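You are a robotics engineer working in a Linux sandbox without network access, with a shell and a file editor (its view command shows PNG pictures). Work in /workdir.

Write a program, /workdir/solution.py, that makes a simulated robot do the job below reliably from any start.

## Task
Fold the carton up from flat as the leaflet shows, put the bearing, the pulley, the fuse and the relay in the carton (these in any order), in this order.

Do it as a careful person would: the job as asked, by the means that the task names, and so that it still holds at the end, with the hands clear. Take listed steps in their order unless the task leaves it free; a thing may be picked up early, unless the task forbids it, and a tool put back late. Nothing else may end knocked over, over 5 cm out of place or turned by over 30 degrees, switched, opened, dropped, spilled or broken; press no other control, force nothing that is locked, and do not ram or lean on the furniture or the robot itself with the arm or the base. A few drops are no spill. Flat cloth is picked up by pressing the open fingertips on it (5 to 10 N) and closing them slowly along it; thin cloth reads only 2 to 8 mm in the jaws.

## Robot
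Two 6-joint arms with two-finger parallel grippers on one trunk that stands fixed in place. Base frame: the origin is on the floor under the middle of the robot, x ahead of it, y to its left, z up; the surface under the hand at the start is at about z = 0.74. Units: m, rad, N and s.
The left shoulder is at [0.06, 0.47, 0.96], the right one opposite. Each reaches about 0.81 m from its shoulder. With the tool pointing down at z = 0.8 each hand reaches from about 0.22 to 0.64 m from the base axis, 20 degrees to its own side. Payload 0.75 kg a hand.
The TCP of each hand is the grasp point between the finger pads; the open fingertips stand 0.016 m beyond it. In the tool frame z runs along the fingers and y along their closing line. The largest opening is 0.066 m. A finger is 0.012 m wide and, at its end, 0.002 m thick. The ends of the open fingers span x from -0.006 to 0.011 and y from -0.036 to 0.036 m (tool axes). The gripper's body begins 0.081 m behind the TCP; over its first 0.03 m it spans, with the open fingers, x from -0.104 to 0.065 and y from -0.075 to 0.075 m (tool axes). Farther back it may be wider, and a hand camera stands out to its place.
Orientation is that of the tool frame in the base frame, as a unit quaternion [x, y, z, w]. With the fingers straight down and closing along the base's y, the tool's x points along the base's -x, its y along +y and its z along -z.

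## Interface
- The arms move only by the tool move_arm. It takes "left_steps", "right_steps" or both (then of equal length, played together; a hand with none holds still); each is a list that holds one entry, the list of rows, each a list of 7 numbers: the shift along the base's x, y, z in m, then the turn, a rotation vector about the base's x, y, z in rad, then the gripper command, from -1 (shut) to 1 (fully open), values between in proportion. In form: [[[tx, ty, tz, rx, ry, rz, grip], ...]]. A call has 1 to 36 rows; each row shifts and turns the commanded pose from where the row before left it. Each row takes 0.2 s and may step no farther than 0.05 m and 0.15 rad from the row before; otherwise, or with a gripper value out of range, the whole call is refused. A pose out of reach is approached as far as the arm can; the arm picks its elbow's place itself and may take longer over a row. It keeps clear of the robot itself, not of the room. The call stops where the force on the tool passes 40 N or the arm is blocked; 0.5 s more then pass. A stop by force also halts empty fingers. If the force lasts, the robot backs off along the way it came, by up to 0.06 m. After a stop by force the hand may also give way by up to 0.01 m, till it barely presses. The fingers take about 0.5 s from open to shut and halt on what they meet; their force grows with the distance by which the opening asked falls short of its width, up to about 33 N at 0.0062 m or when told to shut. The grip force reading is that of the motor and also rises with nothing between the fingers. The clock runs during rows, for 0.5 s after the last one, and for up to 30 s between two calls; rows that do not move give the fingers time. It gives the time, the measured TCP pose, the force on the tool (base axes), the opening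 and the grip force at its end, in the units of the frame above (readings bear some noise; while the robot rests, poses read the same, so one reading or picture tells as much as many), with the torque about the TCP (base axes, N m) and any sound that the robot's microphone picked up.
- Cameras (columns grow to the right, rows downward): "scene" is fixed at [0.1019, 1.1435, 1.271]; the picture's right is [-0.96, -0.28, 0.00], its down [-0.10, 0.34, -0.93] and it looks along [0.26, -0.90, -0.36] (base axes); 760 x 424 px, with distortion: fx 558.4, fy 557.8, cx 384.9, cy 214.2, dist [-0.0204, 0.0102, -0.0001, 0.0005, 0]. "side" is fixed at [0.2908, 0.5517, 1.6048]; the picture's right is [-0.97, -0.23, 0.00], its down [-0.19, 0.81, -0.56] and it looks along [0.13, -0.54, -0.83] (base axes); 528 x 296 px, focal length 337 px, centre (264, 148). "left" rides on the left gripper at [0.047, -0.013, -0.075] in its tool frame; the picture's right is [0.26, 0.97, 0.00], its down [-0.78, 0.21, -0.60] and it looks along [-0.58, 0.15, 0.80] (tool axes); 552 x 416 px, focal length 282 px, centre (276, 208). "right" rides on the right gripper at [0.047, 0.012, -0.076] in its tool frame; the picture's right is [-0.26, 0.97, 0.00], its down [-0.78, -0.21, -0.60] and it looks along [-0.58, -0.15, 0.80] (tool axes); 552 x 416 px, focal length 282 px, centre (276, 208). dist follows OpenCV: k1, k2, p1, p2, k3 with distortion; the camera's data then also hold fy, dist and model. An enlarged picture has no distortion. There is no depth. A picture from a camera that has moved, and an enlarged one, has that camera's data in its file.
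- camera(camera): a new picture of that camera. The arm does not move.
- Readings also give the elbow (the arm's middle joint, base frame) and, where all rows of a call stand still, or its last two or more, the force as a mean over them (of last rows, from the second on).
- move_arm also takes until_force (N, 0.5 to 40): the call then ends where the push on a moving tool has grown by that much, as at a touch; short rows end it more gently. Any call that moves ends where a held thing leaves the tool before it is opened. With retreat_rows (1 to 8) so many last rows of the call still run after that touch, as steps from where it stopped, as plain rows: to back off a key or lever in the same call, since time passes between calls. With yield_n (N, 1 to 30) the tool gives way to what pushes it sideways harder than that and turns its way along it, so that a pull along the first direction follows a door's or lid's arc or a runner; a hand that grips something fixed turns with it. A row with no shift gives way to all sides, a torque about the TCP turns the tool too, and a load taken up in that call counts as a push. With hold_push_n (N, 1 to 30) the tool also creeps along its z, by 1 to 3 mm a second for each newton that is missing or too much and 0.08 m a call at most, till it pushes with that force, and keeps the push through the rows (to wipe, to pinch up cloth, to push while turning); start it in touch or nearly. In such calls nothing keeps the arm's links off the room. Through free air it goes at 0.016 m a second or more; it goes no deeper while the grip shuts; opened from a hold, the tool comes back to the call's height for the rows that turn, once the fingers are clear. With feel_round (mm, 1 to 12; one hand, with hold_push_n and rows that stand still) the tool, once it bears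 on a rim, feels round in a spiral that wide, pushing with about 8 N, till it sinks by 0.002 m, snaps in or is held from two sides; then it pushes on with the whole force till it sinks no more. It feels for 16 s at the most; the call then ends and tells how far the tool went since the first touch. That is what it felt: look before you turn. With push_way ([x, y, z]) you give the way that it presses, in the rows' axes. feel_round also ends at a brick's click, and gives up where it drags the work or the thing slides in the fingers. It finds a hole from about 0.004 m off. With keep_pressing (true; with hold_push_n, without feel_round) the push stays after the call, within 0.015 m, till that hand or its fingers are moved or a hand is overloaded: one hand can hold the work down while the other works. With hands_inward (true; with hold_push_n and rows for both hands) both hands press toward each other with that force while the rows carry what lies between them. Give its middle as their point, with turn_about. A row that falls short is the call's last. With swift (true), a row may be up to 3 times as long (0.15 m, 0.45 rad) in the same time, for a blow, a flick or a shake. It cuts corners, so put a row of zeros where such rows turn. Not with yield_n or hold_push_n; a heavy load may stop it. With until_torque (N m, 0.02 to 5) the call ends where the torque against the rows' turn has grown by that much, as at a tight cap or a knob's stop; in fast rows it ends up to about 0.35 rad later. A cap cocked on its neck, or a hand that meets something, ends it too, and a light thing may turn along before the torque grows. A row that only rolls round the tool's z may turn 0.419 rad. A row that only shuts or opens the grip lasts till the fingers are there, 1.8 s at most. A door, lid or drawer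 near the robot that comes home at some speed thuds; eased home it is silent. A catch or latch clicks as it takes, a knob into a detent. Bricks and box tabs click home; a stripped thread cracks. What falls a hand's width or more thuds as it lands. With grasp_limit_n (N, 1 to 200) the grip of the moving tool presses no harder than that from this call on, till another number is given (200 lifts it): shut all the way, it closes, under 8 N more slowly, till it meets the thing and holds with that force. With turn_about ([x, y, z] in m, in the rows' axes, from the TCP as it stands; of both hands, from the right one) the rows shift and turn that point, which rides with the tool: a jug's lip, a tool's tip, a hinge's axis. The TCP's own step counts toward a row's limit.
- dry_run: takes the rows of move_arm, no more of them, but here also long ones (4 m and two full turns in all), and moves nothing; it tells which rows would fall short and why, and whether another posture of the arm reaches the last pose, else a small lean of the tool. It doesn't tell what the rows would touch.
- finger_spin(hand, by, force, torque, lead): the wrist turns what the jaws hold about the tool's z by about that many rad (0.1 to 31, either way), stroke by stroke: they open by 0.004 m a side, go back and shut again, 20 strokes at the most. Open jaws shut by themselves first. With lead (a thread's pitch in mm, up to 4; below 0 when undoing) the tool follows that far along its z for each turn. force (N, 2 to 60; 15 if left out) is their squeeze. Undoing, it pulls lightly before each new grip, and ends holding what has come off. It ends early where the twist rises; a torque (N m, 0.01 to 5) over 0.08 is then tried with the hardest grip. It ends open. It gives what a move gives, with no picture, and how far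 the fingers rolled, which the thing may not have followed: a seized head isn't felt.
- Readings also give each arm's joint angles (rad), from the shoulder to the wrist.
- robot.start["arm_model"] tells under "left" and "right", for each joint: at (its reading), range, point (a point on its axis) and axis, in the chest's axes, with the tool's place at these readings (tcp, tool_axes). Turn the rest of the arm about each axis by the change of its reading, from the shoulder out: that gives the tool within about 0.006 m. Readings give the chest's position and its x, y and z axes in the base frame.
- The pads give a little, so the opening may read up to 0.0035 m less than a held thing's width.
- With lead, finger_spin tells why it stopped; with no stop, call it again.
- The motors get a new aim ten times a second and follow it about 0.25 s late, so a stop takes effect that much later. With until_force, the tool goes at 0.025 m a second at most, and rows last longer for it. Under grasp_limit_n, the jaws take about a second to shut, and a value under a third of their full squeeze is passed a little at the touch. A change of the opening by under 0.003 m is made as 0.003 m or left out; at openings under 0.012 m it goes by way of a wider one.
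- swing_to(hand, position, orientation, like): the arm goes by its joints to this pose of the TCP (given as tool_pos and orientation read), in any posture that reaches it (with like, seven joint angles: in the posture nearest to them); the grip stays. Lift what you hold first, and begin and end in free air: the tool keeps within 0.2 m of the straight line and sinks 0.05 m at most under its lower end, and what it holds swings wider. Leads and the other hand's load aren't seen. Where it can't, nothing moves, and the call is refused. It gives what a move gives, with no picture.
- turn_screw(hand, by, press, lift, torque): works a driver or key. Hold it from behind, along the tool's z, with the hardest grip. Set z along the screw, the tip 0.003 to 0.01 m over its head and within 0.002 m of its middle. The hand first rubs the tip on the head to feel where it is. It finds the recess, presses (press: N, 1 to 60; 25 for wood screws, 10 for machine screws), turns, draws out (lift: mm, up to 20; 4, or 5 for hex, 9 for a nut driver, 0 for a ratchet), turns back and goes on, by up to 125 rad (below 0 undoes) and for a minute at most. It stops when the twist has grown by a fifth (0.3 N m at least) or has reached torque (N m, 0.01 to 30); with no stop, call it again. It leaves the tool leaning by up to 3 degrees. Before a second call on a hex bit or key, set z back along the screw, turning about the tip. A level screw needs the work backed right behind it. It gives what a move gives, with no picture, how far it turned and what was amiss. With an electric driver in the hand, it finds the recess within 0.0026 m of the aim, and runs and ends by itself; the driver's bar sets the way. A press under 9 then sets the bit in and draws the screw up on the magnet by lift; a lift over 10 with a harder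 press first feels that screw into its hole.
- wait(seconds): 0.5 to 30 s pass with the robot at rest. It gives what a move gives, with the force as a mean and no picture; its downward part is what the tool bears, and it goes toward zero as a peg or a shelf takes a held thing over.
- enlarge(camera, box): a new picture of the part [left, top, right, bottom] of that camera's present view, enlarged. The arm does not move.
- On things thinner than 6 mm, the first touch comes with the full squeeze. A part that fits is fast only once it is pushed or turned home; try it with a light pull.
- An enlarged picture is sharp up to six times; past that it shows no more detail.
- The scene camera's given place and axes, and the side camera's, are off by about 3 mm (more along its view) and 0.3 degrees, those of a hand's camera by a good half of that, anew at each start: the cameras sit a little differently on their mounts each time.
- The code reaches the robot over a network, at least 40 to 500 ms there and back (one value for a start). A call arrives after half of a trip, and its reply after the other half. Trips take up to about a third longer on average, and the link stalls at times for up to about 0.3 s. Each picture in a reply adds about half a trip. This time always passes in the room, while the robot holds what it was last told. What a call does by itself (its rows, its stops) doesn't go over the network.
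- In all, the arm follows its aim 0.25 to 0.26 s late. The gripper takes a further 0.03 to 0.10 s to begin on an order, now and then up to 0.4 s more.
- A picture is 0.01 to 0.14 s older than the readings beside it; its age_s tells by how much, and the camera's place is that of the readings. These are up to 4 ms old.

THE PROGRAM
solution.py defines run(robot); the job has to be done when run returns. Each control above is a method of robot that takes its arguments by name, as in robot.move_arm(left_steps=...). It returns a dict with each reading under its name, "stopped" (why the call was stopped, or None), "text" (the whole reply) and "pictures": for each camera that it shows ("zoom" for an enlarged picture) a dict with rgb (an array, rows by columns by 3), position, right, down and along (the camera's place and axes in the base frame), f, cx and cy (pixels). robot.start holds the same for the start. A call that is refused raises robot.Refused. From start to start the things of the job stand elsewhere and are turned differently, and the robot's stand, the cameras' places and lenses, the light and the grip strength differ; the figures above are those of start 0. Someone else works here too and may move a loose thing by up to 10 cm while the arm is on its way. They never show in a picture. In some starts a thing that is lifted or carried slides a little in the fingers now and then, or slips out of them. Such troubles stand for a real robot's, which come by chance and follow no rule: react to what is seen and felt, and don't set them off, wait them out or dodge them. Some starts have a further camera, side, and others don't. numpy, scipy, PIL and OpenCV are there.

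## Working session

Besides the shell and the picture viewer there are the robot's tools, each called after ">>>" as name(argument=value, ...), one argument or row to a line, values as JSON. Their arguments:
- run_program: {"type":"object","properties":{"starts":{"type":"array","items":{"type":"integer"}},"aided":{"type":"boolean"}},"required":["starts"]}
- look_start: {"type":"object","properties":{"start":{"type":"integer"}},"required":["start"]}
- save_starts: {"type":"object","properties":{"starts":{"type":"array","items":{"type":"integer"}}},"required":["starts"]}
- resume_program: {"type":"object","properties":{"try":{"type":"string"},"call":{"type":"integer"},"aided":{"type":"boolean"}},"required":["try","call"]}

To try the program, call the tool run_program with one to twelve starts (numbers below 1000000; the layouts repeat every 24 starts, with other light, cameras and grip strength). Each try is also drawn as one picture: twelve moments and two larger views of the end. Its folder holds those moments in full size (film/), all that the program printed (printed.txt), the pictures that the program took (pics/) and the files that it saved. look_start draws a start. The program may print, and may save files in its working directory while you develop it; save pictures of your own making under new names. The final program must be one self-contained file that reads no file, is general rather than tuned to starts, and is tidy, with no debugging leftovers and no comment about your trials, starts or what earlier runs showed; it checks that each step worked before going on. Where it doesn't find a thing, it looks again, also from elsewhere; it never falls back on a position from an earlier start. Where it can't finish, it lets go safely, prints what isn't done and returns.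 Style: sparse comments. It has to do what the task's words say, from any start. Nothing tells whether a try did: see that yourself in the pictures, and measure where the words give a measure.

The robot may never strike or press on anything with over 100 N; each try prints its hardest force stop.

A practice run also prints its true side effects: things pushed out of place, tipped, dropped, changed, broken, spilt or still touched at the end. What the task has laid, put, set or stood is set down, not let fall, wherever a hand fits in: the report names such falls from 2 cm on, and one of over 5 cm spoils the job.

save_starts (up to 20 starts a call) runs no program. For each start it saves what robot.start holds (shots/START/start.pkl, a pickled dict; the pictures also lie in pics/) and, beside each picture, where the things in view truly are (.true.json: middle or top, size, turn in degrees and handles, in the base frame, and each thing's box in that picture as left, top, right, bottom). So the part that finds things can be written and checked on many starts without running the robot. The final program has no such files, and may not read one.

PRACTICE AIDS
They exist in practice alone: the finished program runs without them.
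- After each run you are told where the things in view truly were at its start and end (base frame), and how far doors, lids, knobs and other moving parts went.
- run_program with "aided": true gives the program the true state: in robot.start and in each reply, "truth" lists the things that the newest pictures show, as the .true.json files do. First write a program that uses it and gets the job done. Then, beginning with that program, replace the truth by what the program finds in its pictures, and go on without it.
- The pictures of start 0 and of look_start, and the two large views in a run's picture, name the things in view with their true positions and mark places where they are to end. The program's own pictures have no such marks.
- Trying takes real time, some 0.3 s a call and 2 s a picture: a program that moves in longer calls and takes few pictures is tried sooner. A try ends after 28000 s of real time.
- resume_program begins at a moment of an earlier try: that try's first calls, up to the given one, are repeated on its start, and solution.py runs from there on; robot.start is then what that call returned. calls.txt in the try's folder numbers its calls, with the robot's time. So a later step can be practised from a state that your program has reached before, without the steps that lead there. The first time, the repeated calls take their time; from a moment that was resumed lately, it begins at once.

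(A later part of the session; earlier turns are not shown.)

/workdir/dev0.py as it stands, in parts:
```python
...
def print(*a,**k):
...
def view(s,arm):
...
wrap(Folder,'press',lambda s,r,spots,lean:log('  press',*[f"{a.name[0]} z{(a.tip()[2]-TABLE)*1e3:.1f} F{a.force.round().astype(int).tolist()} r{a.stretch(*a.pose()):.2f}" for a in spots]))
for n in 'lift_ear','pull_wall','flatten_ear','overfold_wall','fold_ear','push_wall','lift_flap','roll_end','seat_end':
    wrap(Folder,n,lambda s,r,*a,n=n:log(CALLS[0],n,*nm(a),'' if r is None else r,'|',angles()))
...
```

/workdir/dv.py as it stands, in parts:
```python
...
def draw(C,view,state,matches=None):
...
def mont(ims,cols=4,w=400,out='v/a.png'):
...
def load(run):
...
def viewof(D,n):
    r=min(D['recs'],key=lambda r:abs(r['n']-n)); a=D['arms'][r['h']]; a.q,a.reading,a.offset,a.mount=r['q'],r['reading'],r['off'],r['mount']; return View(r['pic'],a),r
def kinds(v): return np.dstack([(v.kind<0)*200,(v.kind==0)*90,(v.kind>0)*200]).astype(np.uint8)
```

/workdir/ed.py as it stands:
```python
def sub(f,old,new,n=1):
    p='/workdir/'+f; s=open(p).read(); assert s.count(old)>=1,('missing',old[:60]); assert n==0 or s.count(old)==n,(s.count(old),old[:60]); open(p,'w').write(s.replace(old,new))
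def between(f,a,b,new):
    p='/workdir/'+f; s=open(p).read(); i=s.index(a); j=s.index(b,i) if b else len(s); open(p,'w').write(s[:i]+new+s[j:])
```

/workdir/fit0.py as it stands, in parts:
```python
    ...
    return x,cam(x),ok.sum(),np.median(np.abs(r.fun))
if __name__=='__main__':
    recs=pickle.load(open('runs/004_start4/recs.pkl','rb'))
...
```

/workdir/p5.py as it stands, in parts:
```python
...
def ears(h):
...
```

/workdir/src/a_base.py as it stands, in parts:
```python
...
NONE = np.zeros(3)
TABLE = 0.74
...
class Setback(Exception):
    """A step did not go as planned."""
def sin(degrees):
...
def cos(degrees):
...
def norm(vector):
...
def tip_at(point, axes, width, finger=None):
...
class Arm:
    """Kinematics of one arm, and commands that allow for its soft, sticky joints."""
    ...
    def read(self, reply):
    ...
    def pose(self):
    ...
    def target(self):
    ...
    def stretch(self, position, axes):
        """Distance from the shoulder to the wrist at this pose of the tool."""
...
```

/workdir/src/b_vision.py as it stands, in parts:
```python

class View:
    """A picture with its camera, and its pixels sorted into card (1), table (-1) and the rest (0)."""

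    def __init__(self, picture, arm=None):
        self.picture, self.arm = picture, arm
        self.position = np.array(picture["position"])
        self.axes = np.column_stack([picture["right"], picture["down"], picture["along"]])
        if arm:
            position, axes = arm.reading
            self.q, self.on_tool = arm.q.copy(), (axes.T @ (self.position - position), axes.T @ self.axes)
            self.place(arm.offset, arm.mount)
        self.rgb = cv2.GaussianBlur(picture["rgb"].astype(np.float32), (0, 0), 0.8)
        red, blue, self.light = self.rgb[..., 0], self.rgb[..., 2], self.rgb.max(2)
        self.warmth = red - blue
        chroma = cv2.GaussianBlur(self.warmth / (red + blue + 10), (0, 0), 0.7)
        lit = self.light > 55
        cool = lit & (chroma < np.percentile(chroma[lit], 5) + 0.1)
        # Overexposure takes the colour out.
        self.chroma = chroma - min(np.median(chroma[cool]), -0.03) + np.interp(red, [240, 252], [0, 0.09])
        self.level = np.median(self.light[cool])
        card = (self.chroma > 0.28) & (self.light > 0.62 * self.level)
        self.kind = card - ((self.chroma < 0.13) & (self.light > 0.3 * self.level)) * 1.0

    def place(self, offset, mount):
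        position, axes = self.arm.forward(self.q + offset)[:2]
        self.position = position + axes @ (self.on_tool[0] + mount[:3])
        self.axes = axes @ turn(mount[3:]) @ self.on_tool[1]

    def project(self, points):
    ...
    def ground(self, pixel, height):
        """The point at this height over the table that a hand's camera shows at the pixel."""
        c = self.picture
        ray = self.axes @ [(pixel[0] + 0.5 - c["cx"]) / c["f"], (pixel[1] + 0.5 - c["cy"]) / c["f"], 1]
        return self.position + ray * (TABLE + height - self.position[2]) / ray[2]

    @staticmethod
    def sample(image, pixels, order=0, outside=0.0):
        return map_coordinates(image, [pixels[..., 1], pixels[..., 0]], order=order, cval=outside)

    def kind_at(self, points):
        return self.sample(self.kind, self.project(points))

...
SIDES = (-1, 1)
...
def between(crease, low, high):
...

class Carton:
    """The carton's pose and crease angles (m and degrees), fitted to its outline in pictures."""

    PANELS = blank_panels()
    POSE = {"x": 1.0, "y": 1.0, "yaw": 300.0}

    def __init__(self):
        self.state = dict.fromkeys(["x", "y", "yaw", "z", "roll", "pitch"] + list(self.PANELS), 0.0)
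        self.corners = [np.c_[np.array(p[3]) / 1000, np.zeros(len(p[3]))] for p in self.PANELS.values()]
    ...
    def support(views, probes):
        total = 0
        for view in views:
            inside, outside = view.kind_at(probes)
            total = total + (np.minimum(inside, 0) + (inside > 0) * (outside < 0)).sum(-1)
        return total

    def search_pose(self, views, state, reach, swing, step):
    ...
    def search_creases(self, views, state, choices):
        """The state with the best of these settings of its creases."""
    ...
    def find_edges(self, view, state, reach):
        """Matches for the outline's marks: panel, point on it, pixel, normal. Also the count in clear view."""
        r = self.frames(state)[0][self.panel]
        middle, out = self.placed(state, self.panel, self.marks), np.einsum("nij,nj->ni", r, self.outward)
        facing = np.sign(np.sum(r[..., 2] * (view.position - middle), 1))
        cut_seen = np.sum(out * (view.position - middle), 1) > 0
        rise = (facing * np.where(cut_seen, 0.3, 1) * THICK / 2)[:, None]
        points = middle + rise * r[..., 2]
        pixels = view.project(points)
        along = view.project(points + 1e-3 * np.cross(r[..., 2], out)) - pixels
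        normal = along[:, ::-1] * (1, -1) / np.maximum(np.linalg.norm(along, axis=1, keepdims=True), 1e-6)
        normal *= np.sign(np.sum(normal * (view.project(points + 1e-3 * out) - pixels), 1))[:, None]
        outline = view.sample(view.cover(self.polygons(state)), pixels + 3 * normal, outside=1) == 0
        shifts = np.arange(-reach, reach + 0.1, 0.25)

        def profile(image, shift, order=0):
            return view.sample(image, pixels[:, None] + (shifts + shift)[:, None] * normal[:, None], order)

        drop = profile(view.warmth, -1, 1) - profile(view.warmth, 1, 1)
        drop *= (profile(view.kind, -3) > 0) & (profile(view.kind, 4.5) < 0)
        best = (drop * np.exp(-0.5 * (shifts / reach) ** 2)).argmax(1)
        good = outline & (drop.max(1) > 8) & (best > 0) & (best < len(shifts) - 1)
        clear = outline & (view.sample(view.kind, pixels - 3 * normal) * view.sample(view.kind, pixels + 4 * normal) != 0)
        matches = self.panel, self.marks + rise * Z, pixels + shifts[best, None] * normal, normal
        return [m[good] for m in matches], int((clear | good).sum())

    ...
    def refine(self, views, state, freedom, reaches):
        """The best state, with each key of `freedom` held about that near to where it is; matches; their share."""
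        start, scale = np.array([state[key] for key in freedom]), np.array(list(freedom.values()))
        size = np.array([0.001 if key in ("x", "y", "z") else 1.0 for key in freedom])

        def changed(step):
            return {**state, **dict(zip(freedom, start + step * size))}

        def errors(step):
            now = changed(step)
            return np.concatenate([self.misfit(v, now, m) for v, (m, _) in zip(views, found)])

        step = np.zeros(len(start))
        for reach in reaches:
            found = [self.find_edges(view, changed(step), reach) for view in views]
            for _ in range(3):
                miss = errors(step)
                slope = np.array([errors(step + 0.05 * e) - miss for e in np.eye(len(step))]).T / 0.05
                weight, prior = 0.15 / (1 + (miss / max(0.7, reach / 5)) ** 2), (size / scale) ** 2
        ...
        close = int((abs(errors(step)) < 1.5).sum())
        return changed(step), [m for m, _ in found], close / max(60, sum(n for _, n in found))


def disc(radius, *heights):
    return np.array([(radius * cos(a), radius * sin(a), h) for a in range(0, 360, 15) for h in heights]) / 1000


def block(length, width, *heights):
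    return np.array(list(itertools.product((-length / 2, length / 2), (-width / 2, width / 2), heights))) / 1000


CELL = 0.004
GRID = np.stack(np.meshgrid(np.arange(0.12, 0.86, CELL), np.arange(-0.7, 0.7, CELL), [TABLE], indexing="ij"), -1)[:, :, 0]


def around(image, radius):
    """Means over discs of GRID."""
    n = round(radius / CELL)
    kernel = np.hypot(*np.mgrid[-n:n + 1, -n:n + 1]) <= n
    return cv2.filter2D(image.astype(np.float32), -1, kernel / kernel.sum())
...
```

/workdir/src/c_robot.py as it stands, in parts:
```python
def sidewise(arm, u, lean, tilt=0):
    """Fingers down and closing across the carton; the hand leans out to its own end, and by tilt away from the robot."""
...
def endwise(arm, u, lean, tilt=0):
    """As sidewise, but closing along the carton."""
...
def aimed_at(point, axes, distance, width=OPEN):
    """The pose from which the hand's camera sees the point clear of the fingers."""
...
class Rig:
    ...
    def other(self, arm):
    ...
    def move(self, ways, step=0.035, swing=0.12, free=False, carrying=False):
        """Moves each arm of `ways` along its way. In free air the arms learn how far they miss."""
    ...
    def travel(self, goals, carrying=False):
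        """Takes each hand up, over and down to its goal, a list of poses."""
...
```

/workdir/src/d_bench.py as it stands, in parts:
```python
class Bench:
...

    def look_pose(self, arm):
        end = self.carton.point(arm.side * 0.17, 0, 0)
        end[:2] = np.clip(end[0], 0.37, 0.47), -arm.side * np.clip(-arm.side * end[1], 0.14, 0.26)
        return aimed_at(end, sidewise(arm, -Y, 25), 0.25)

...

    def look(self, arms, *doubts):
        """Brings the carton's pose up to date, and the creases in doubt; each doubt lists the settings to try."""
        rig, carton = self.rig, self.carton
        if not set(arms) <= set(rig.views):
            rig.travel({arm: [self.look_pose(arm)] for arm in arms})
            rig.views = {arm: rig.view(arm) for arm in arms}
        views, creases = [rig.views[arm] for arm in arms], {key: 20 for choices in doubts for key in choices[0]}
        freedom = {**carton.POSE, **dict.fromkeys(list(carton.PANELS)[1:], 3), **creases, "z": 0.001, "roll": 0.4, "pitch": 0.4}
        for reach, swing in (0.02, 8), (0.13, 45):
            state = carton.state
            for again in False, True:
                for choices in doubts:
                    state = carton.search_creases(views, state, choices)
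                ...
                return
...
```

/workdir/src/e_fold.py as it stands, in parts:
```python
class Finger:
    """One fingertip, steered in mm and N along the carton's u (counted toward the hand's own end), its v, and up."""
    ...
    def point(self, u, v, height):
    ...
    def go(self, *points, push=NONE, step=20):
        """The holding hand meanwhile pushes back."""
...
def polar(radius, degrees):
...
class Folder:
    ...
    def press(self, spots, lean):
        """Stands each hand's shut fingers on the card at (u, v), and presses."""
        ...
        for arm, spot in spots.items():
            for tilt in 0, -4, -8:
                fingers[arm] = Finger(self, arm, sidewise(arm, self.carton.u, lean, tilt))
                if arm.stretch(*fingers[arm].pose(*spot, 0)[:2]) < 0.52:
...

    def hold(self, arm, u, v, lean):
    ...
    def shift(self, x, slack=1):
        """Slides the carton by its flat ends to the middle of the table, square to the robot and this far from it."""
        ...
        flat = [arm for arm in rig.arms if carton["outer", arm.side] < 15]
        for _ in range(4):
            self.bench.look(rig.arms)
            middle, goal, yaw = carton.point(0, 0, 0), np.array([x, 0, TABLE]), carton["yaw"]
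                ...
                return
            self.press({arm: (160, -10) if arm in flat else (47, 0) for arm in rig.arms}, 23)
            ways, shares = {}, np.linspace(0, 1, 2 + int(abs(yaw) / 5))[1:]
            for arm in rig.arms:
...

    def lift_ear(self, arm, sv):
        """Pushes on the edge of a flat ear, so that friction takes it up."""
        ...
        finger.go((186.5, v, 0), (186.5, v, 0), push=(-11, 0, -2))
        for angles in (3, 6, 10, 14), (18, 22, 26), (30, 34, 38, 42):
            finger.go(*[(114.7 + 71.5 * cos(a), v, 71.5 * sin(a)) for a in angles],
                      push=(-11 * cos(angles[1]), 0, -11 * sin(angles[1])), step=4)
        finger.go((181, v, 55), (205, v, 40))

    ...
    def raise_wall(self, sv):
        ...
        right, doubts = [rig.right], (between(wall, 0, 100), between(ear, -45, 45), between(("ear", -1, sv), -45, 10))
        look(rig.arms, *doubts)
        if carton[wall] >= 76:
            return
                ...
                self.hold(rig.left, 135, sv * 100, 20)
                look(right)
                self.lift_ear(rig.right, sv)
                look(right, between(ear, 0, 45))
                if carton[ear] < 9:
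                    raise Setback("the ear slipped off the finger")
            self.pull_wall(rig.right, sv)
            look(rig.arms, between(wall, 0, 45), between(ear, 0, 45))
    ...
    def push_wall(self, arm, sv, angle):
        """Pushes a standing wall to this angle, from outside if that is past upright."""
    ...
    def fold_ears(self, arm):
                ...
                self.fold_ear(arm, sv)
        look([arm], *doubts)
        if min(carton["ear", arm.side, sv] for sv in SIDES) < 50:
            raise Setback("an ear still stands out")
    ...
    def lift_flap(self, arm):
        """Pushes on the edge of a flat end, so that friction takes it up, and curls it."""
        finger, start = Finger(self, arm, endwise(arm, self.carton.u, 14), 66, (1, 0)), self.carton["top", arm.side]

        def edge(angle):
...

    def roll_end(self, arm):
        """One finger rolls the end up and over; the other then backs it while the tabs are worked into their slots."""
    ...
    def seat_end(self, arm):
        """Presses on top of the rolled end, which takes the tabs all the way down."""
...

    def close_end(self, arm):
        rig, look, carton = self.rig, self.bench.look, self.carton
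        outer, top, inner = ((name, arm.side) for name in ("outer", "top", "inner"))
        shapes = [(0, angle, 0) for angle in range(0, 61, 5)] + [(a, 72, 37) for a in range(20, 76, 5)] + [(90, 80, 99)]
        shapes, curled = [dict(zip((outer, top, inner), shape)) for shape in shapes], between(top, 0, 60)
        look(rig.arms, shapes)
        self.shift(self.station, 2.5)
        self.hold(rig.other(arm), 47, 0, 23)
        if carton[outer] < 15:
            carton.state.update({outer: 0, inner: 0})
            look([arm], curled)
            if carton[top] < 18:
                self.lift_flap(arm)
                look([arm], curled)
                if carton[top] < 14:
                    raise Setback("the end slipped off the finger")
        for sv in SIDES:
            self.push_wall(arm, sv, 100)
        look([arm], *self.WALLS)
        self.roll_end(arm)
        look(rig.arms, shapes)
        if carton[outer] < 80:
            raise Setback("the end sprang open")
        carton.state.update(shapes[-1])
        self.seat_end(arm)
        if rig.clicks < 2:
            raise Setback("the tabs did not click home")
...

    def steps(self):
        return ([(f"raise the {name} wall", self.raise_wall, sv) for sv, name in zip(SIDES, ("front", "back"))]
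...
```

```bash
cd /workdir && python3 - <<'E'
from ed import *
between('src/d_bench.py','    def look(self, arms, *doubts):',None,'''    def look(self, arms, *doubts):
        """Brings the carton's pose up to date, and the creases in doubt; each doubt lists the settings to try."""
        rig, views = self.rig, []
        for lean in 25, 8:
            if views or not set(arms) <= set(rig.views):
                rig.travel({arm: [self.look_pose(arm, lean)] for arm in arms})
                rig.views = {arm: rig.view(arm) for arm in arms}
            views += [rig.views[arm].within(self.table_edge) for arm in arms]
            if self.carton.fit(views, doubts, held=any(arm.holding for arm in rig.arms)):
                return
        raise Setback("the carton is not where it was looked for")
''')
sub('src/d_bench.py','def look_pose(self, arm):','def look_pose(self, arm, lean=25):')
sub('src/d_bench.py','aimed_at(end, sidewise(arm, -Y, 25), 0.25)','aimed_at(end, sidewise(arm, -Y, lean), 0.25)')
sub('src/b_vision.py','''        return changed(step), [m for m, _ in found], close / max(60, sum(n for _, n in found))
''','''        return changed(step), [m for m, _ in found], close / max(60, sum(n for _, n in found))

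    def fit(self, views, doubts, held):
        """Takes the pose and the creases in doubt from the views, if they agree with an outline."""
        creases, results = {key: 20 for choices in doubts for key in choices[0]}, []
        freedom = {**self.POSE, **dict.fromkeys(list(self.PANELS)[1:], 3), **creases, "z": 0.001, "roll": 0.4, "pitch": 0.4}
        for reach, swing in [(0, 0), (0.02, 8), (0.13, 45)][not held:]:
            state = self.state
            for again in False, True:
                for choices in doubts:
                    state = self.search_creases(views, state, choices)
                if reach and not again:
                    state = self.refine(views, self.search_pose(views, state, reach, swing, 0.01), self.POSE, (16, 8, 5))[0]
            state, _, share = self.refine(views, state, freedom, (8, 5, 3, 3))
            if share > 0.7:
                self.state.update({key: state[key] for key in [*self.POSE, *creases]})
                return True
        return False
''')
sub('src/b_vision.py','creases, results = {key: 20 for choices in doubts for key in choices[0]}, []','creases = {key: 20 for choices in doubts for key in choices[0]}')
sub('src/b_vision.py','''        c = self.picture
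        ray = self.axes @ [(pixel[0] + 0.5 - c["cx"]) / c["f"], (pixel[1] + 0.5 - c["cy"]) / c["f"], 1]
        return self.position + ray * (TABLE + height - self.position[2]) / ray[2]
''','''        c = self.picture
        ray = (pixel + 0.5 - [c["cx"], c["cy"]]) / c["f"] @ self.axes[:, :2].T + self.axes[:, 2]
        return self.position + ray * (TABLE + height - self.position[2]) / np.minimum(ray[..., 2:], -0.01)

    def within(self, edge):
        """Leaves out what lies before the table's edge, as the floor is coloured much like card."""
        self.kind[self.ground(np.indices(self.kind.shape)[::-1].transpose(1, 2, 0), 0)[..., 0] < edge + 0.004] = 0
        return self
''')
E
cat > h1.py <<'E'
# offline replay of looks: python3 h1.py RUN... ; prints errors against truth
from dv import *
def short(k): return {'wall':lambda:'xbf'[k[1]]+'w','ear':lambda:'xrl'[k[1]]+'xbf'[k[2]]+'e'}.get(k[0],lambda:'xrl'[k[1]]+{'outer':'ow','top':'wt','inner':'iw'}[k[0]])()
def tangles(T):
    flip=abs(T['carton']['yaw']-90)<60; tr=str.maketrans('lrfb','rlbf') if flip else {}
    return {''.join(w[0] for w in n.split()[1:]).translate(tr):t['now'] for n,t in T.items() if 'now' in t}
SH=[0]
_r=Carton.refine
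def rf(s,*a):
    r=_r(s,*a); SH[0]=r[2]; return r
Carton.refine=rf
def edge_of(D): return [s['edge'] for s in D['states'].values()][-1]
def replay(D,i,doubts=None,narms=None,verbose=False):
    r=D['recs'][i]; narms=narms or r['narms']; doubts=r['doubts'] if doubts is None else doubts
    views=[viewof(D,x['n'])[0].within(edge_of(D)) for x in D['recs'][i-narms+1:i+1]]
    C=Carton(); C.state=dict(r['state']); ok=C.fit(views,doubts,narms==1); T=r['truth']; A=tangles(T)
    e=(np.array([C['x'],C['y']])-T['carton']['centre'][:2])*1e3
    bad=[f"{short(k)}={C[k]:.0f}/{A[short(k)]:.0f}" for d in doubts for k in d[0] if verbose or (abs(C[k]-A[short(k)])>6 and k[0] not in('top','inner'))]
    return ok,SH[0],e,(C['yaw']-T['carton']['yaw'])%180,bad,C,views
if __name__=='__main__':
  for run in sys.argv[1:]:
    D=load(run); out=[]; R=[(r['n'],r['narms'],*replay(D,i)[:5]) for i,r in enumerate(D['recs']) if 'doubts' in r]
    med=np.median([x[4] for x in R],0)
    for n,na,ok,q,e,y,bad in R:
        if not ok or q<0.85 or norm(e-med)>2 or bad: out.append(f"{n}/{na}{'' if ok else ' FAIL'} q{q:.2f} e{norm(e-med):.0f} "+' '.join(bad))
    print(run,len(R),med.round(1),' | '.join(out))
E
time python3 h1.py 051 052_start0 052_start3 052_start5 052_start15
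```

```text
051 6 [1.7 1.6] 
052_start0 42 [-4.2  0.7] 305/1 q0.82 e5  | 313/1 q0.81 e6  | 332/2 q0.73 e1 row=98/4 | 347/2 q0.76 e3  | 358/1 q0.93 e8  | 375/2 q0.74 e1 row=100/3 | 391/2 q0.78 e3  | 402/1 q0.98 e7  | 419/2 q0.76 e2 row=99/3 | 435/2 q0.78 e2  | 445/1 q0.94 e7  | 462/2 q0.76 e2 row=97/3 | 478/2 q0.77 e3  | 489/1 q0.86 e12 fw=84/91
052_start3 33 [-3.9 -1. ] 133/2 q0.77 e0  | 209/1 q0.93 e1 lbe=90/79 | 234/1 q0.99 e1 rbe=89/80 | 252/1 q0.85 e2  | 260/1 q0.83 e2  | 303/1 q0.87 e4  | 311/1 q0.84 e4  | 340/2 q0.74 e3  | 351/1 q0.77 e8 fw=83/91
052_start5 33 [-0.3  7.3] 210/1 q0.97 e0 lfe=15/79 lbe=90/79 | 221/1 q0.97 e0 lfe=20/79 lbe=90/79 | 234/1 q0.96 e2  | 264/1 q0.82 e3  | 272/1 q0.81 e3  | 298/2 FAIL q0.48 e5  | 314/2 q0.83 e1 
052_start15 14 [-3.4  3.1] 211/1 q0.99 e1 rfe=5/20 | 225/1 q0.92 e1 rfe=25/9
real	0m55.826s
user	0m53.184s
sys	0m2.677s
```

```bash
cd /workdir && cat > t1.py <<'E'
from h1 import *
ims=[]
for spec in sys.argv[1:]:
    run,n=spec.split('/'); D=load('052_start'+run if len(run)<3 else run); i=[r['n'] for r in D['recs']].index(int(n))
    ok,q,e,y,bad,C,views=replay(D,i,verbose=True); print(spec,ok,q,e,bad)
    v=views[-1]; m,_=C.find_edges(v,C.state,3); ims+=[draw(C,v,C.state,m),kinds(v)]
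mont(ims,4,480)
E
python3 t1.py 0/305 5/210 15/211 15/225 3/133 0/358
```

```text
0/305 True 0.8185654008438819 [-3.44  6.06] ['rwt=28/28']
5/210 True 0.9711538461538461 [-0.18  7.5 ] ['lfe=15/79', 'lbe=90/79']
15/211 True 0.9882352941176471 [-3.87  2.14] ['rfe=5/20']
15/225 True 0.918918918918919 [-2.82  3.09] ['fw=13/11', 'rfe=25/9']
3/133 True 0.7713625866050808 [-4.17 -1.18] []
0/358 True 0.9289940828402367 [-3.42  8.41] ['fw=89/91', 'bw=90/91']
```

View /workdir/v/a.png

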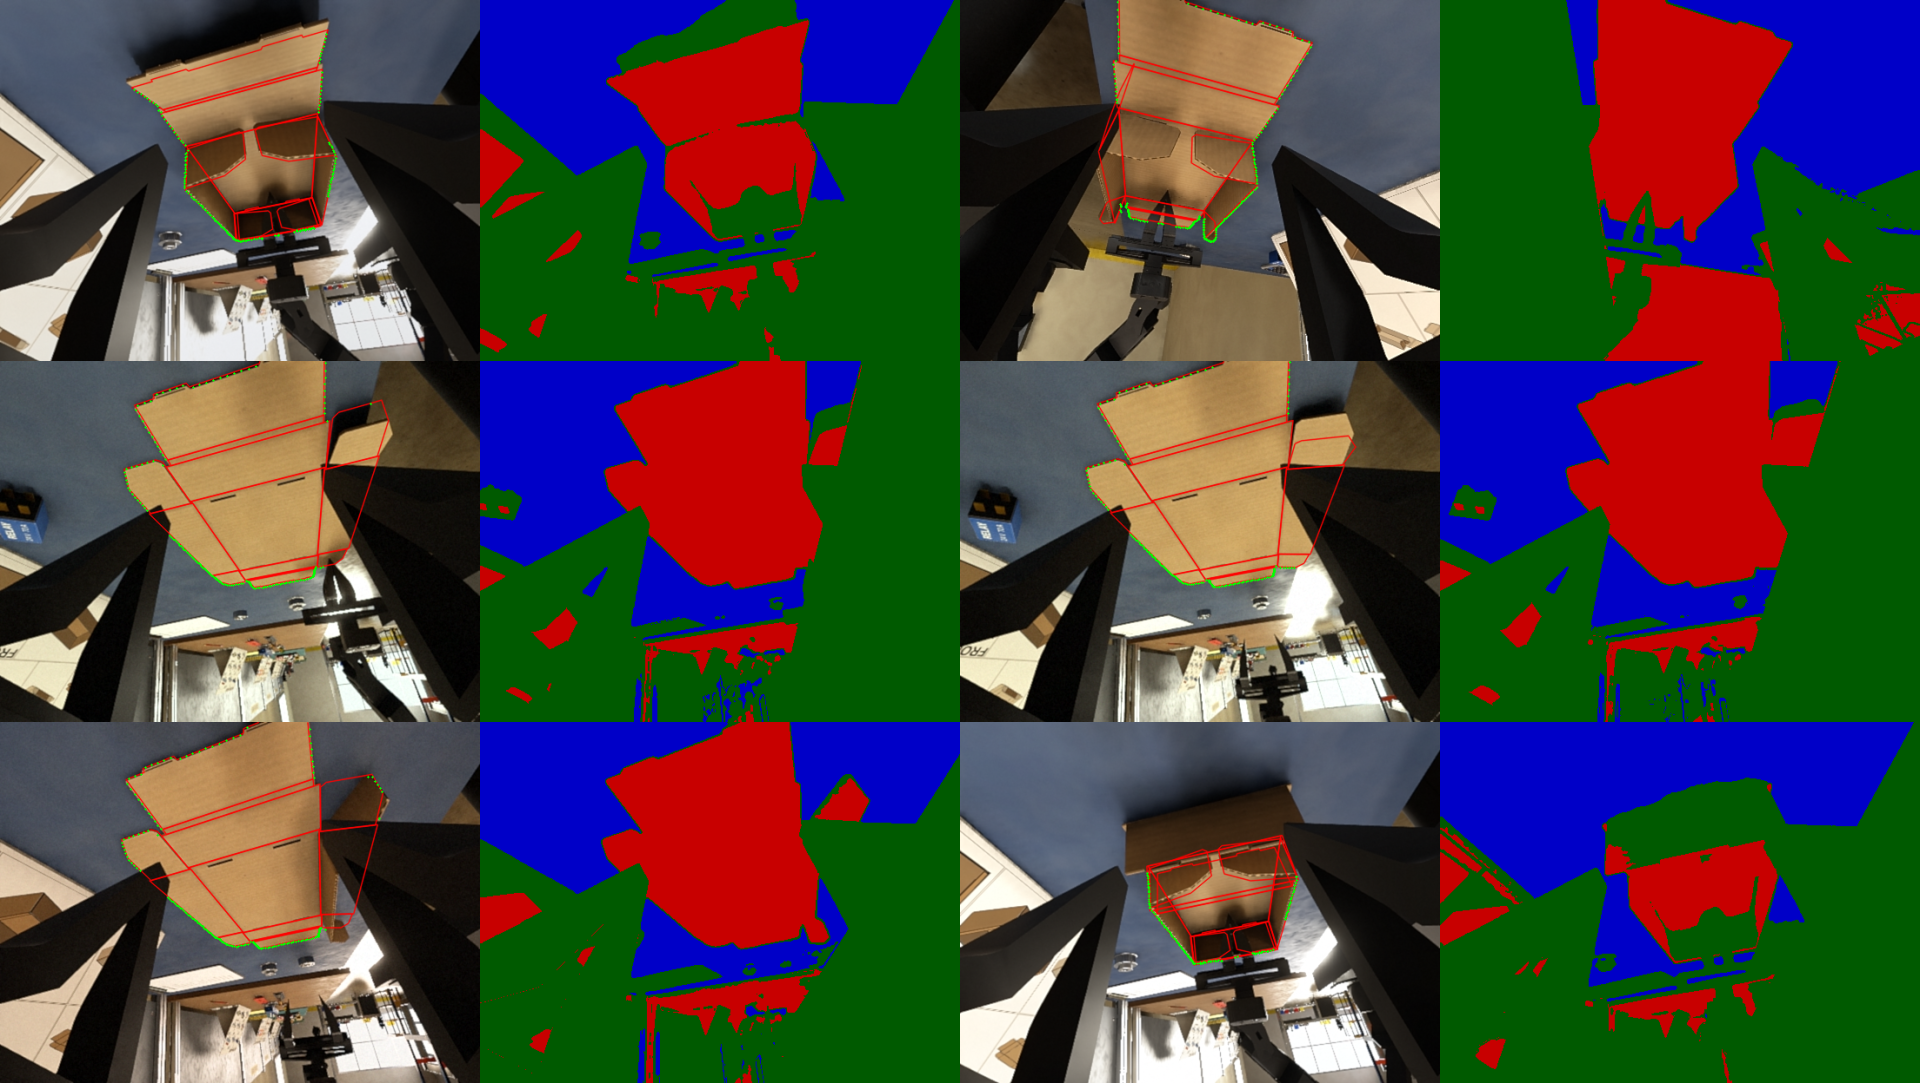

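```bash
cd /workdir && python3 - <<'E'
from ed import *
f='src/b_vision.py' if 'class View' in open('src/b_vision.py').read() else 'src/a_base.py'
print(f)
between(f,'        card = (self.chroma > 0.28)','    def place(self','''        card = (self.chroma > np.where(self.light > 0.62 * self.level, 0.28, 0.45)) & (self.light > 0.25 * self.level)
        self.open = 1 - self.fingers() if arm else np.ones(card.shape, np.uint8)
        self.kind = (card - ((self.chroma < 0.13) & (self.light > 0.3 * self.level)) * 1.0) * self.open
        self.telling = abs(self.kind)

    def fingers(self):
        (position, axes), half = self.arm.pose(), self.arm.opening / 2
        corners = np.array([*itertools.product((-0.002, 0.01), (half - 0.001, half + 0.003), [0.017]),
                            *itertools.product((-0.031, 0.029), (half, half + 0.033), [-0.056])])
        mask = np.zeros(self.light.shape, np.uint8)
        for side in SIDES:
            cv2.fillConvexPoly(mask, cv2.convexHull(np.int32(self.project(position + corners * (1, side, 1) @ axes.T))), 1)
        return cv2.dilate(mask, np.ones((9, 9)))

''')
sub(f,'''        """Leaves out what lies before the table's edge, as the floor is coloured much like card."""
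        self.kind[''','''        """The floor before the table's edge is coloured much like card, so an outline may be lost on it."""
        self.telling[''')
sub(f,'''    def kind_at(self, points):''','''    def card_ends(self, inside, outside):
        """Whether card at the first pixels gives way to table or to shade at the second."""
        shade = self.sample(self.light, outside) < 0.5 * self.sample(self.light, inside) * self.sample(self.open, outside)
        return (self.sample(self.kind, inside) > 0) & ((self.sample(self.kind, outside) < 0) | shade)

    def kind_at(self, points):''')
sub(f,'''            inside, outside = view.kind_at(probes)
            total = total + (np.minimum(inside, 0) + (inside > 0) * (outside < 0)).sum(-1)''','''            inside, outside = view.project(probes)
            total = total + (np.minimum(view.sample(view.kind, inside), 0) + view.card_ends(inside, outside)).sum(-1)''')
between(f,'        def profile(image, shift, order=0):','        matches = self.panel','''        def line(shift):
            return pixels[:, None] + (shifts + shift)[:, None] * normal[:, None]

        drop = (view.sample(view.warmth, line(-1), 1) - view.sample(view.warmth, line(1), 1)) * view.card_ends(line(-3), line(4.5))
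        best = (drop * np.exp(-0.5 * (shifts / reach) ** 2)).argmax(1)
        good = outline & (drop.max(1) > 8) & (best > 0) & (best < len(shifts) - 1)
        clear = outline & (view.sample(view.telling, pixels - 3 * normal) * view.sample(view.telling, pixels + 4 * normal) > 0)
''')
E
sed -i "s/a.q,a.reading,a.offset,a.mount=r\['q'\],r\['reading'\],r\['off'\],r\['mount'\]/a.q,a.reading,a.offset,a.mount,a.opening=r['q'],r['reading'],r['off'],r['mount'],r['opening']/" dv.py
python3 t1.py 0/305 5/210 15/211 15/225 3/133 0/358; python3 h1.py 051 052_start0 052_start3 052_start5 052_start15
```

```text
src/b_vision.py
0/305 True 0.9354838709677419 [-3.7   3.17] ['rwt=24/28']
5/210 True 0.9714285714285714 [-0.29  7.66] ['lfe=80/79', 'lbe=90/79']
15/211 True 0.9948453608247423 [-3.59  2.44] ['rfe=20/20']
15/225 True 0.9365079365079365 [-2.65  3.26] ['fw=9/11', 'rfe=15/9']
3/133 True 0.8394736842105263 [-4.1  -1.17] []
0/358 True 0.8275862068965517 [-1.49 14.26] ['fw=87/91', 'bw=91/91']
051 6 [1.3 0.2] 
052_start0 42 [-3.9  0.6] 224/1 q0.94 e1 lbe=90/79 | 305/1 q0.94 e3  | 313/1 q0.87 e3  | 347/2 FAIL q0.65 e2  | 358/1 q0.83 e14  | 375/2 FAIL q0.65 e5 row=95/3 | 391/2 FAIL q0.67 e16  | 402/1 q0.82 e14  | 419/2 FAIL q0.64 e4 row=97/3 | 435/2 FAIL q0.65 e14  | 445/1 q0.83 e13  | 462/2 FAIL q0.66 e5 row=95/3 | 478/2 FAIL q0.69 e10  | 489/1 q0.80 e10 fw=84/91
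052_start3 33 [-4. -1.] 133/2 q0.84 e0  | 209/1 q0.96 e1 lbe=90/79 | 234/1 q0.98 e1 rbe=89/80 | 303/1 q0.95 e2  | 340/2 q0.73 e3  | 351/1 q0.81 e14 
052_start5 33 [-0.3  7.2] 210/1 q0.97 e0 lbe=90/79 | 221/1 q0.97 e1 lbe=90/79 | 234/1 q0.98 e2 rfe=40/80 | 245/1 q0.97 e1 rfe=40/80 rbe=89/80 | 298/2 q0.70 e1 
052_start15 14 [-3.4  3.2] 225/1 q0.94 e1 rfe=15/9
```

View /workdir/v/a.png

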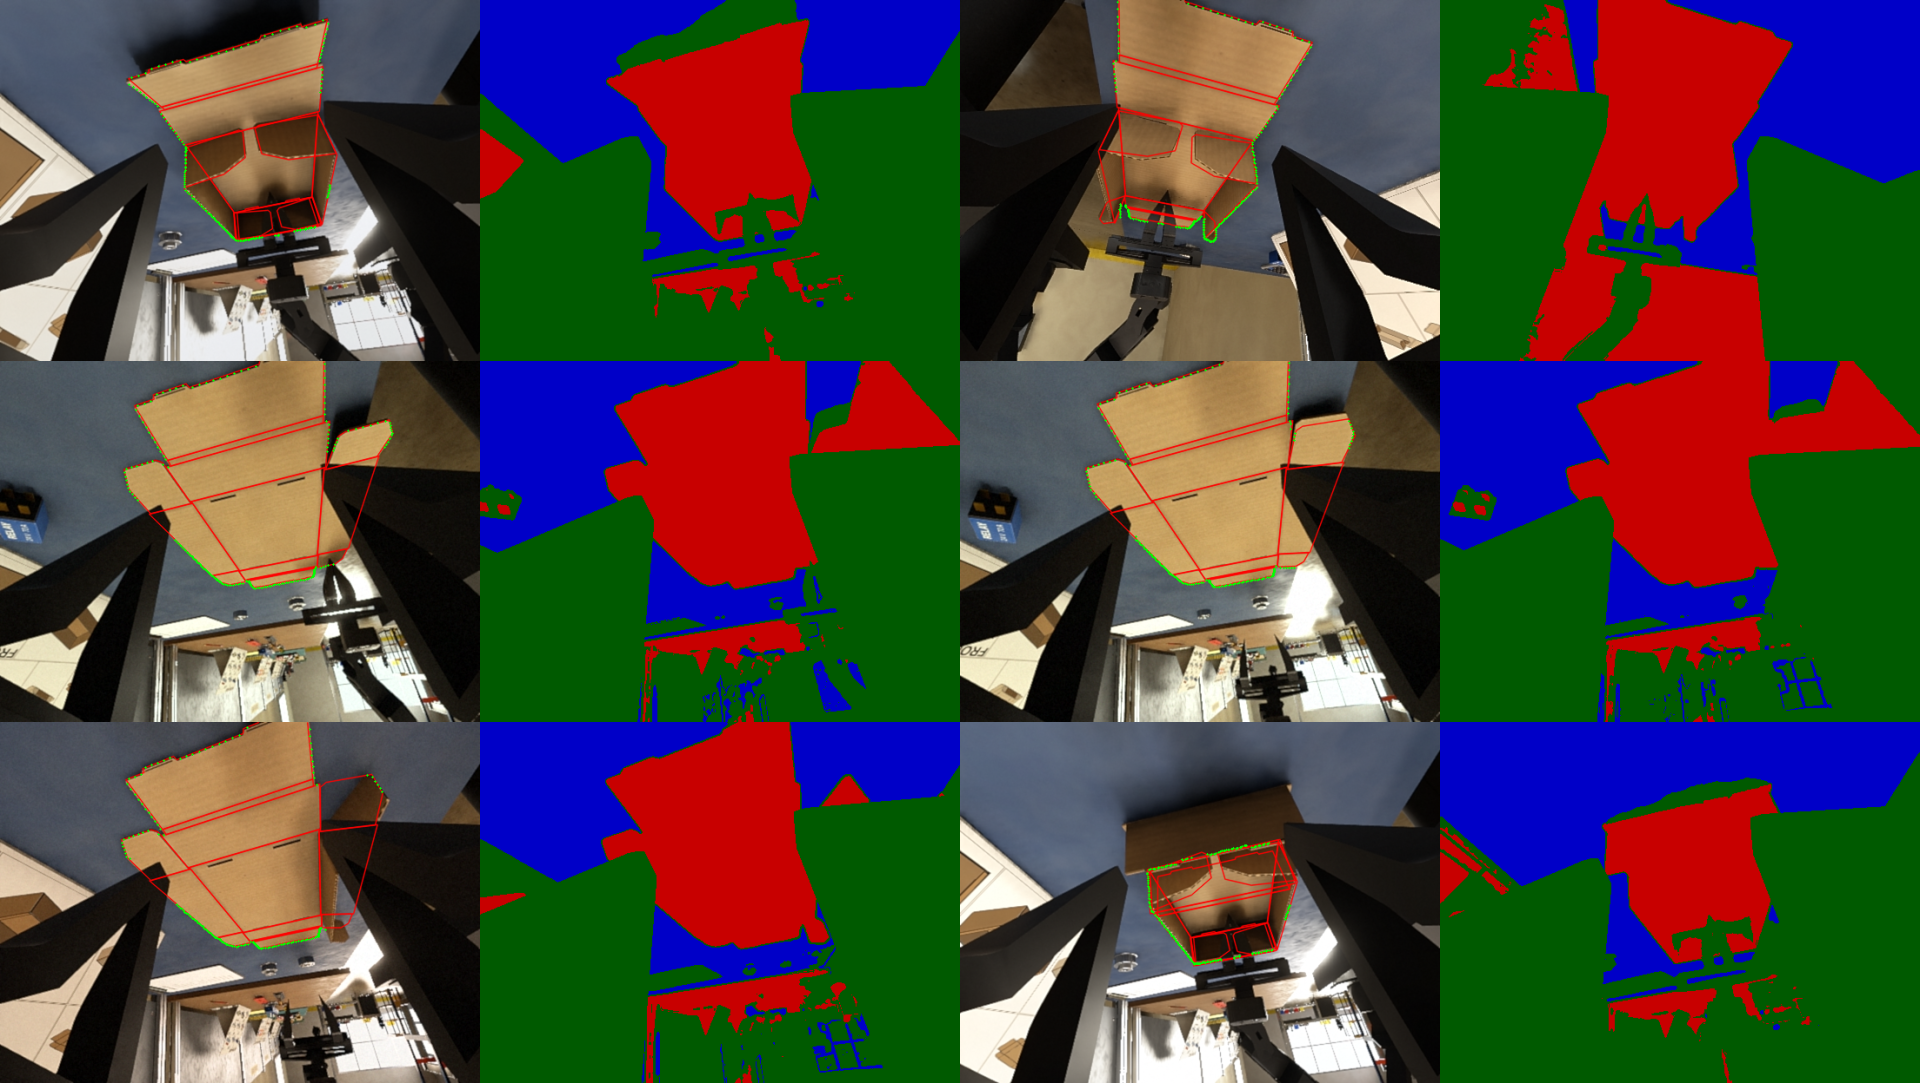

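```bash
cd /workdir && python3 - <<'E'
from ed import *
f='src/b_vision.py'
sub(f,'''(-0.031, 0.029), (half, half + 0.033), [-0.056])])''','''(-0.028, 0.026), (half + 0.003, half + 0.033), [-0.056])])''')
sub(f,'cv2.dilate(mask, np.ones((9, 9)))','cv2.dilate(mask, np.ones((7, 7)))')
sub(f,'''class Carton:''','''def end_shapes(side):
    """Ways in which an end may stand, the last of them closed."""
    shapes = [(outer, bend - max(bend - 60, 0) / 2, max(bend - 60, 0) / 2) for outer in range(0, 85, 6) for bend in range(0, 151, 6)]
    return [dict(zip([("outer", side), ("top", side), ("inner", side)], shape)) for shape in shapes + [(90, 85, 95)]]


class Carton:''')
E
cat > t2.py <<'E'
from h1 import *
ims=[]
for run,side,ns in (('052_start0',-1,(241,257,282)),('052_start0',1,(291,305,332,347,358,391)),('052_start3',1,(303,330,340,351)),('052_start5',-1,(264,292,298,314))):
    D=load(run); N=[r['n'] for r in D['recs']]
    for n in ns:
        if n not in N: print(n,'?',[x for x in N if abs(x-n)<6]); continue
        i=N.index(n); t0=time.time(); na=D['recs'][i].get('narms',2)
        ok,q,e,y,bad,C,views=replay(D,i,[end_shapes(side)],na,True); print(run,n,na,ok,'%.2f'%q,e.round(),bad,'%.1fs'%(time.time()-t0))
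D=load('052_start15'); N=[r['n'] for r in D['recs']]; print(N[-12:])
ok,q,e,y,bad,C,views=replay(D,len(N)-1,[],2,True); print(ok,q,e,D['recs'][-1]['truth']['carton'])
for v in views: m,_=C.find_edges(v,C.state,3); im=draw(C,v,C.state,m); im[cv2.Canny(v.open*255,50,100)>0]=255; ims+=[im,kinds(v)]
mont(ims,4,480)
E
python3 t2.py
```

```text
052_start0 241 2 True 0.99 [-5. -0.] ['low=-1/0', 'lwt=7/0', 'liw=-7/0'] 1.5s
052_start0 257 1 True 0.97 [-5.  0.] ['low=2/0', 'lwt=23/26', 'liw=-1/-0'] 0.7s
052_start0 282 2 True 0.95 [-5.  1.] ['low=89/90', 'lwt=81/81', 'liw=32/98'] 1.3s
052_start0 291 2 True 0.96 [-4.  1.] ['row=-1/0', 'rwt=7/0', 'riw=-7/1'] 1.0s
052_start0 305 1 True 0.94 [-4.  3.] ['row=1/0', 'rwt=24/28', 'riw=-1/-0'] 0.5s
052_start0 332 2 True 0.92 [-4.  0.] ['row=3/4', 'rwt=74/83', 'riw=5/-1'] 1.4s
052_start0 347 2 True 0.90 [-4.  2.] ['row=1/3', 'rwt=58/82', 'riw=26/-1'] 1.0s
052_start0 358 1 True 0.83 [-3.  4.] ['row=-3/3', 'rwt=111/82', 'riw=41/-1'] 0.6s
052_start0 391 2 True 0.91 [-5.  2.] ['row=1/2', 'rwt=70/82', 'riw=14/1'] 1.7s
052_start3 303 1 True 0.94 [-5.  1.] ['row=2/0', 'rwt=24/27', 'riw=-0/2'] 0.9s
052_start3 330 2 True 0.92 [-4.  0.] ['row=5/7', 'rwt=73/82', 'riw=6/2'] 1.7s
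052_start3 340 2 True 0.92 [-4.  1.] ['row=5/7', 'rwt=74/82', 'riw=5/2'] 1.8s
052_start3 351 1 True 0.85 [-4.  3.] ['row=-1/5', 'rwt=112/82', 'riw=37/2'] 0.9s
052_start5 264 1 True 0.94 [-0.  6.] ['low=1/0', 'lwt=24/19', 'liw=-1/9'] 0.9s
052_start5 292 2 False 0.51 [ 4. 10.] ['low=0/51', 'lwt=24/34', 'liw=0/68'] 9.4s
052_start5 298 2 True 0.87 [0. 7.] ['low=52/51', 'lwt=111/34', 'liw=41/68'] 1.4s
052_start5 314 2 True 0.87 [-0.  6.] ['low=51/50', 'lwt=110/34', 'liw=41/68'] 1.5s
[244, 245, 252, 253, 257, 258, 262, 263, 267, 268, 272, 273]
True 0.9546666666666667 [-3.09  3.36] {'name': 'carton', 'centre': [0.404, -0.005, 0.742], 'size': [0.236, 0.153, 0.003], 'yaw': 90.0, 'tilt': 0, 'foot_top_z': [0.74, 0.743]}
```

View /workdir/v/a.png

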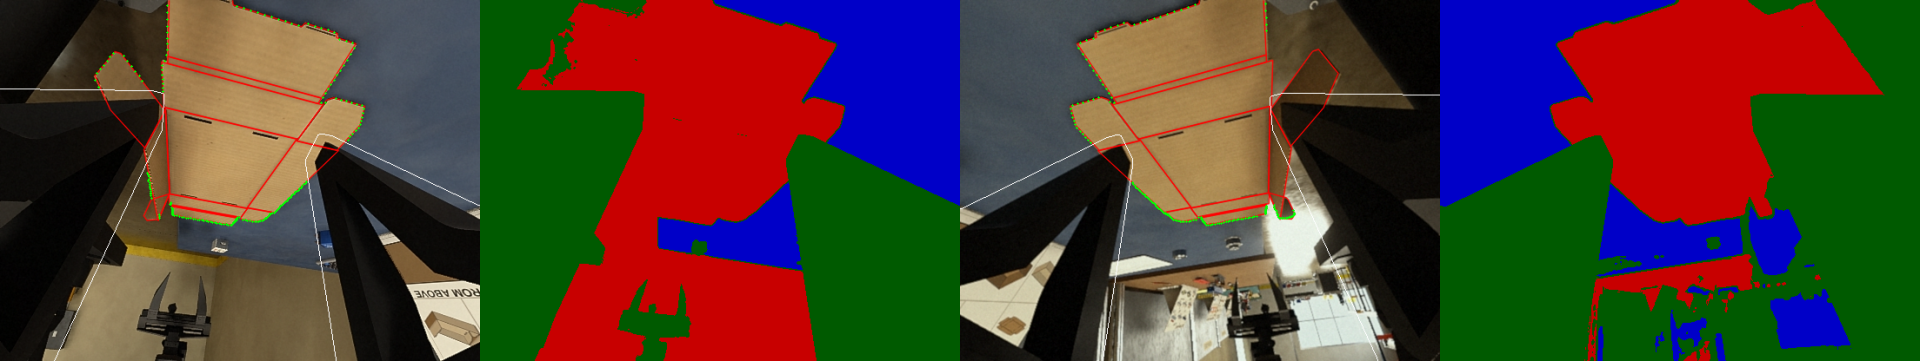

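```bash
cd /workdir && python3 - <<'E'
from ed import *
f='src/e_fold.py'
sub(f,'''            for tilt in 0, -4, -8:
                fingers[arm] = Finger(self, arm, sidewise(arm, self.carton.u, lean, tilt))''','''            for tilt in range(0, -21, -4):
                fingers[arm] = Finger(self, arm, sidewise(arm, -Y, lean, tilt))''')
sub(f,'''            self.press({arm: (160, -10) if arm in flat else (47, 0) for arm in rig.arms}, 23)
''','''            across = {arm: np.clip(1000 * (0.4 - carton.point(arm.side * 0.16, 0, 0)[0]), -45, 45) for arm in flat}
            self.press({arm: (160, across[arm]) if arm in flat else (47, 0) for arm in rig.arms}, 23)
''')
sub(f,'''        for angles in (3, 6, 10, 14), (18, 22, 26), (30, 34, 38, 42):
            finger.go(*[(114.7 + 71.5 * cos(a), v, 71.5 * sin(a)) for a in angles],
                      push=(-11 * cos(angles[1]), 0, -11 * sin(angles[1])), step=4)''','''        for angles in (3, 7, 12, 17, 22), (27, 32, 37, 42):
            finger.go(*[(114.7 + 71.5 * cos(a), v, 71.5 * sin(a)) for a in angles],
                      push=(-11 * cos(angles[1] + 2), 0, -11 * sin(angles[1] + 2)), step=7)''')
sub(f,'''                look(right)
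                self.lift_ear(rig.right, sv)
                look(right, between(ear, 0, 45))
                if carton[ear] < 9:
                    raise Setback("the ear slipped off the finger")
''','''                self.repeat(lambda: self.lift_ear(rig.right, sv), rig.right, between(ear, 0, 45), lambda: carton[ear] >= 11,
                            "the ear slips off the finger")
''')
sub(f,'''    def lift_ear(self, arm, sv):''','''    def repeat(self, action, arm, doubt, done, complaint):
        """Acts and looks by turns till it is done."""
        for tries_left in 3, 2, 1, 0:
            self.bench.look([arm], doubt)
            if done():
                return
            if tries_left:
                action()
        raise Setback(complaint)

    def lift_ear(self, arm, sv):''')
sub(f,'''        look([arm], *doubts)
        if min(carton["ear", arm.side, sv]''','''        look(rig.arms, *doubts)
        if min(carton["ear", arm.side, sv]''')
between(f,'    def roll_end(self, arm):','        for _ in range(4):\n            rock','''    def raise_end(self, arm):
        """Reaches in under the curled end and stands its outer wall up, past the ears."""
        finger = Finger(self, arm, endwise(arm, self.carton.u, 42), 66, (1, 0))

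        def under(*angles):
            return [(118 + 51 * cos(angle), 0, 51 * sin(angle)) for angle in angles]

        finger.reach((254, 0, 18))
        finger.go((246, 0, 5), (200, 0, 5), (178, 0, 6), push=(-2, 0, 0), step=12)
        for angles in (12, 20, 30), (42, 55), (68, 80):
            finger.go(*under(*angles), push=(-5 * sin(angles[1]), 0, 4 * cos(angles[1])), step=8)
        finger.go(*under(60, 45, 30), (210, 0, 75))

    def roll_end(self, arm):
        """One finger rolls the end over; the other then backs it while the tabs are worked into their slots."""
        rig, u = self.rig, self.carton.u
        finger = Finger(self, arm, endwise(arm, u, 40), 66, (-1, 0))

        def rolled(angle, length, backing):
            inner = np.array([110.7, 57]) - polar(length, angle) + polar(1.5, angle + 90)
            out, down = 123 - inner[0], inner[1] - backing
            return inner[0], 0, inner[1], np.hypot(out, down), endwise(arm, u, np.degrees(np.arctan2(down, out)))

        def rock(leans, width, push=NONE):
            position, axes = arm.target()
            arm.push, tip = push, position + 0.016 * axes[:, 2]
            rig.move({arm: [(tip - 0.016 * r[:, 2], r, width) for r in (endwise(arm, u, lean) for lean in leans)]})

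        finger.reach((215, 0, 78))
        finger.go((180, 0, 78), (145, 0, 86), (100, 0, 86), push=(-2, 0, 0), step=12)
        finger.go(rolled(-38, 35, 42), rolled(-20, 34, 38), push=(-2, 0, -1), step=12)
        finger.go(rolled(-5, 34, 36), rolled(10, 34, 34), push=(0, 0, -4), step=12)
        finger.go(rolled(22, 37, 31), rolled(33, 42, 27), push=(0, 0, -5), step=12)
        finger.go(rolled(47, 46, 22), rolled(62, 47, 17), push=(0, 0, -2), step=12)
''')
between(f,'    def close_end(self, arm):','    def steps(self):','''    def close_end(self, arm):
        rig, look, carton, shapes = self.rig, self.bench.look, self.carton, end_shapes(arm.side)
        outer, top, inner = shapes[0]
        look(rig.arms, shapes)
        stood = carton[outer] > 80
        if not stood or rig.clicks < 2:
            self.shift(self.station, 2.5)
            self.hold(rig.other(arm), 47, 0, 23)
            self.repeat(lambda: self.lift_flap(arm), arm, shapes, lambda: carton[outer] + carton[top] + carton[inner] > 14,
                        "the end slips off the finger")
            self.repeat(lambda: self.raise_end(arm), arm, shapes, lambda: carton[outer] > 25, "the end wall stays down")
            if carton["outer", -arm.side] < 80:
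                for sv in SIDES:
                    self.push_wall(arm, sv, 100)
                look([arm], *self.WALLS)
            self.roll_end(arm)
            look(rig.arms, shapes)
            if carton[outer] < 80:
                raise Setback("the end sprang open")
        carton.state.update(shapes[-1])
        self.seat_end(arm)
        if rig.clicks < 2 and not stood:
            raise Setback("the tabs did not click home")
        rig.clicks = 0

''')
sub(f,'''        finger, start = Finger(self, arm, endwise(arm, self.carton.u, 14), 66, (1, 0)), self.carton["top", arm.side]
''','''        finger = Finger(self, arm, endwise(arm, self.carton.u, 14), 66, (1, 0))
        start = max(self.carton["top", arm.side] + self.carton["inner", arm.side], 0)
''')
sub('dev0.py',"'lift_flap','roll_end'","'lift_flap','raise_end','roll_end'")
E
cat > t2.py <<'E'
from dv import *
import json
for s in range(24):
    S=pickle.load(open(f'shots/{s}/start.pkl','rb')); T={}
    for j in glob.glob(f'shots/{s}/**/*.true.json',recursive=True):
        d=json.load(open(j)); T.update({t['name']:t for t in (d if isinstance(d,list) else d.get('things',d.get('truth')))})
    C=Carton(); c=T['carton']; C.state.update(x=c['centre'][0],y=c['centre'][1],yaw=c['yaw']%180-90); o=[]
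    for n in 'left','right':
        a=Arm(S,n); v=np.clip(1000*(0.4-C.point(a.side*.16,0,0)[0]),-45,45); p=C.point(a.side*.16,v/1000,0)
        for tilt in range(0,-21,-4):
            ax=sidewise(a,-Y,23,tilt); st=a.stretch(*tip_at(p,ax,0)[:2])
            if st<.52: break
        o.append(f"x{p[0]:.2f} y{p[1]:.2f} t{tilt} r{st:.2f}")
    L=[t for n,t in T.items() if 'leaf' in n][0]
    print(s,np.round([C['x'],C['y']],2),round(C['yaw']),*o,'leaf',np.round(L['centre'][:2],2),sep=' | ')
E
python3 t2.py
```

```text
Traceback (most recent call last):
  File "/workdir/t2.py", line 14, in <module>
    L=[t for n,t in T.items() if 'leaf' in n][0]
      ~~~~~~~~~~~~~~~~~~~~~~~~~~~~~~~~~~~~~~~^^^
IndexError: list index out of range
```

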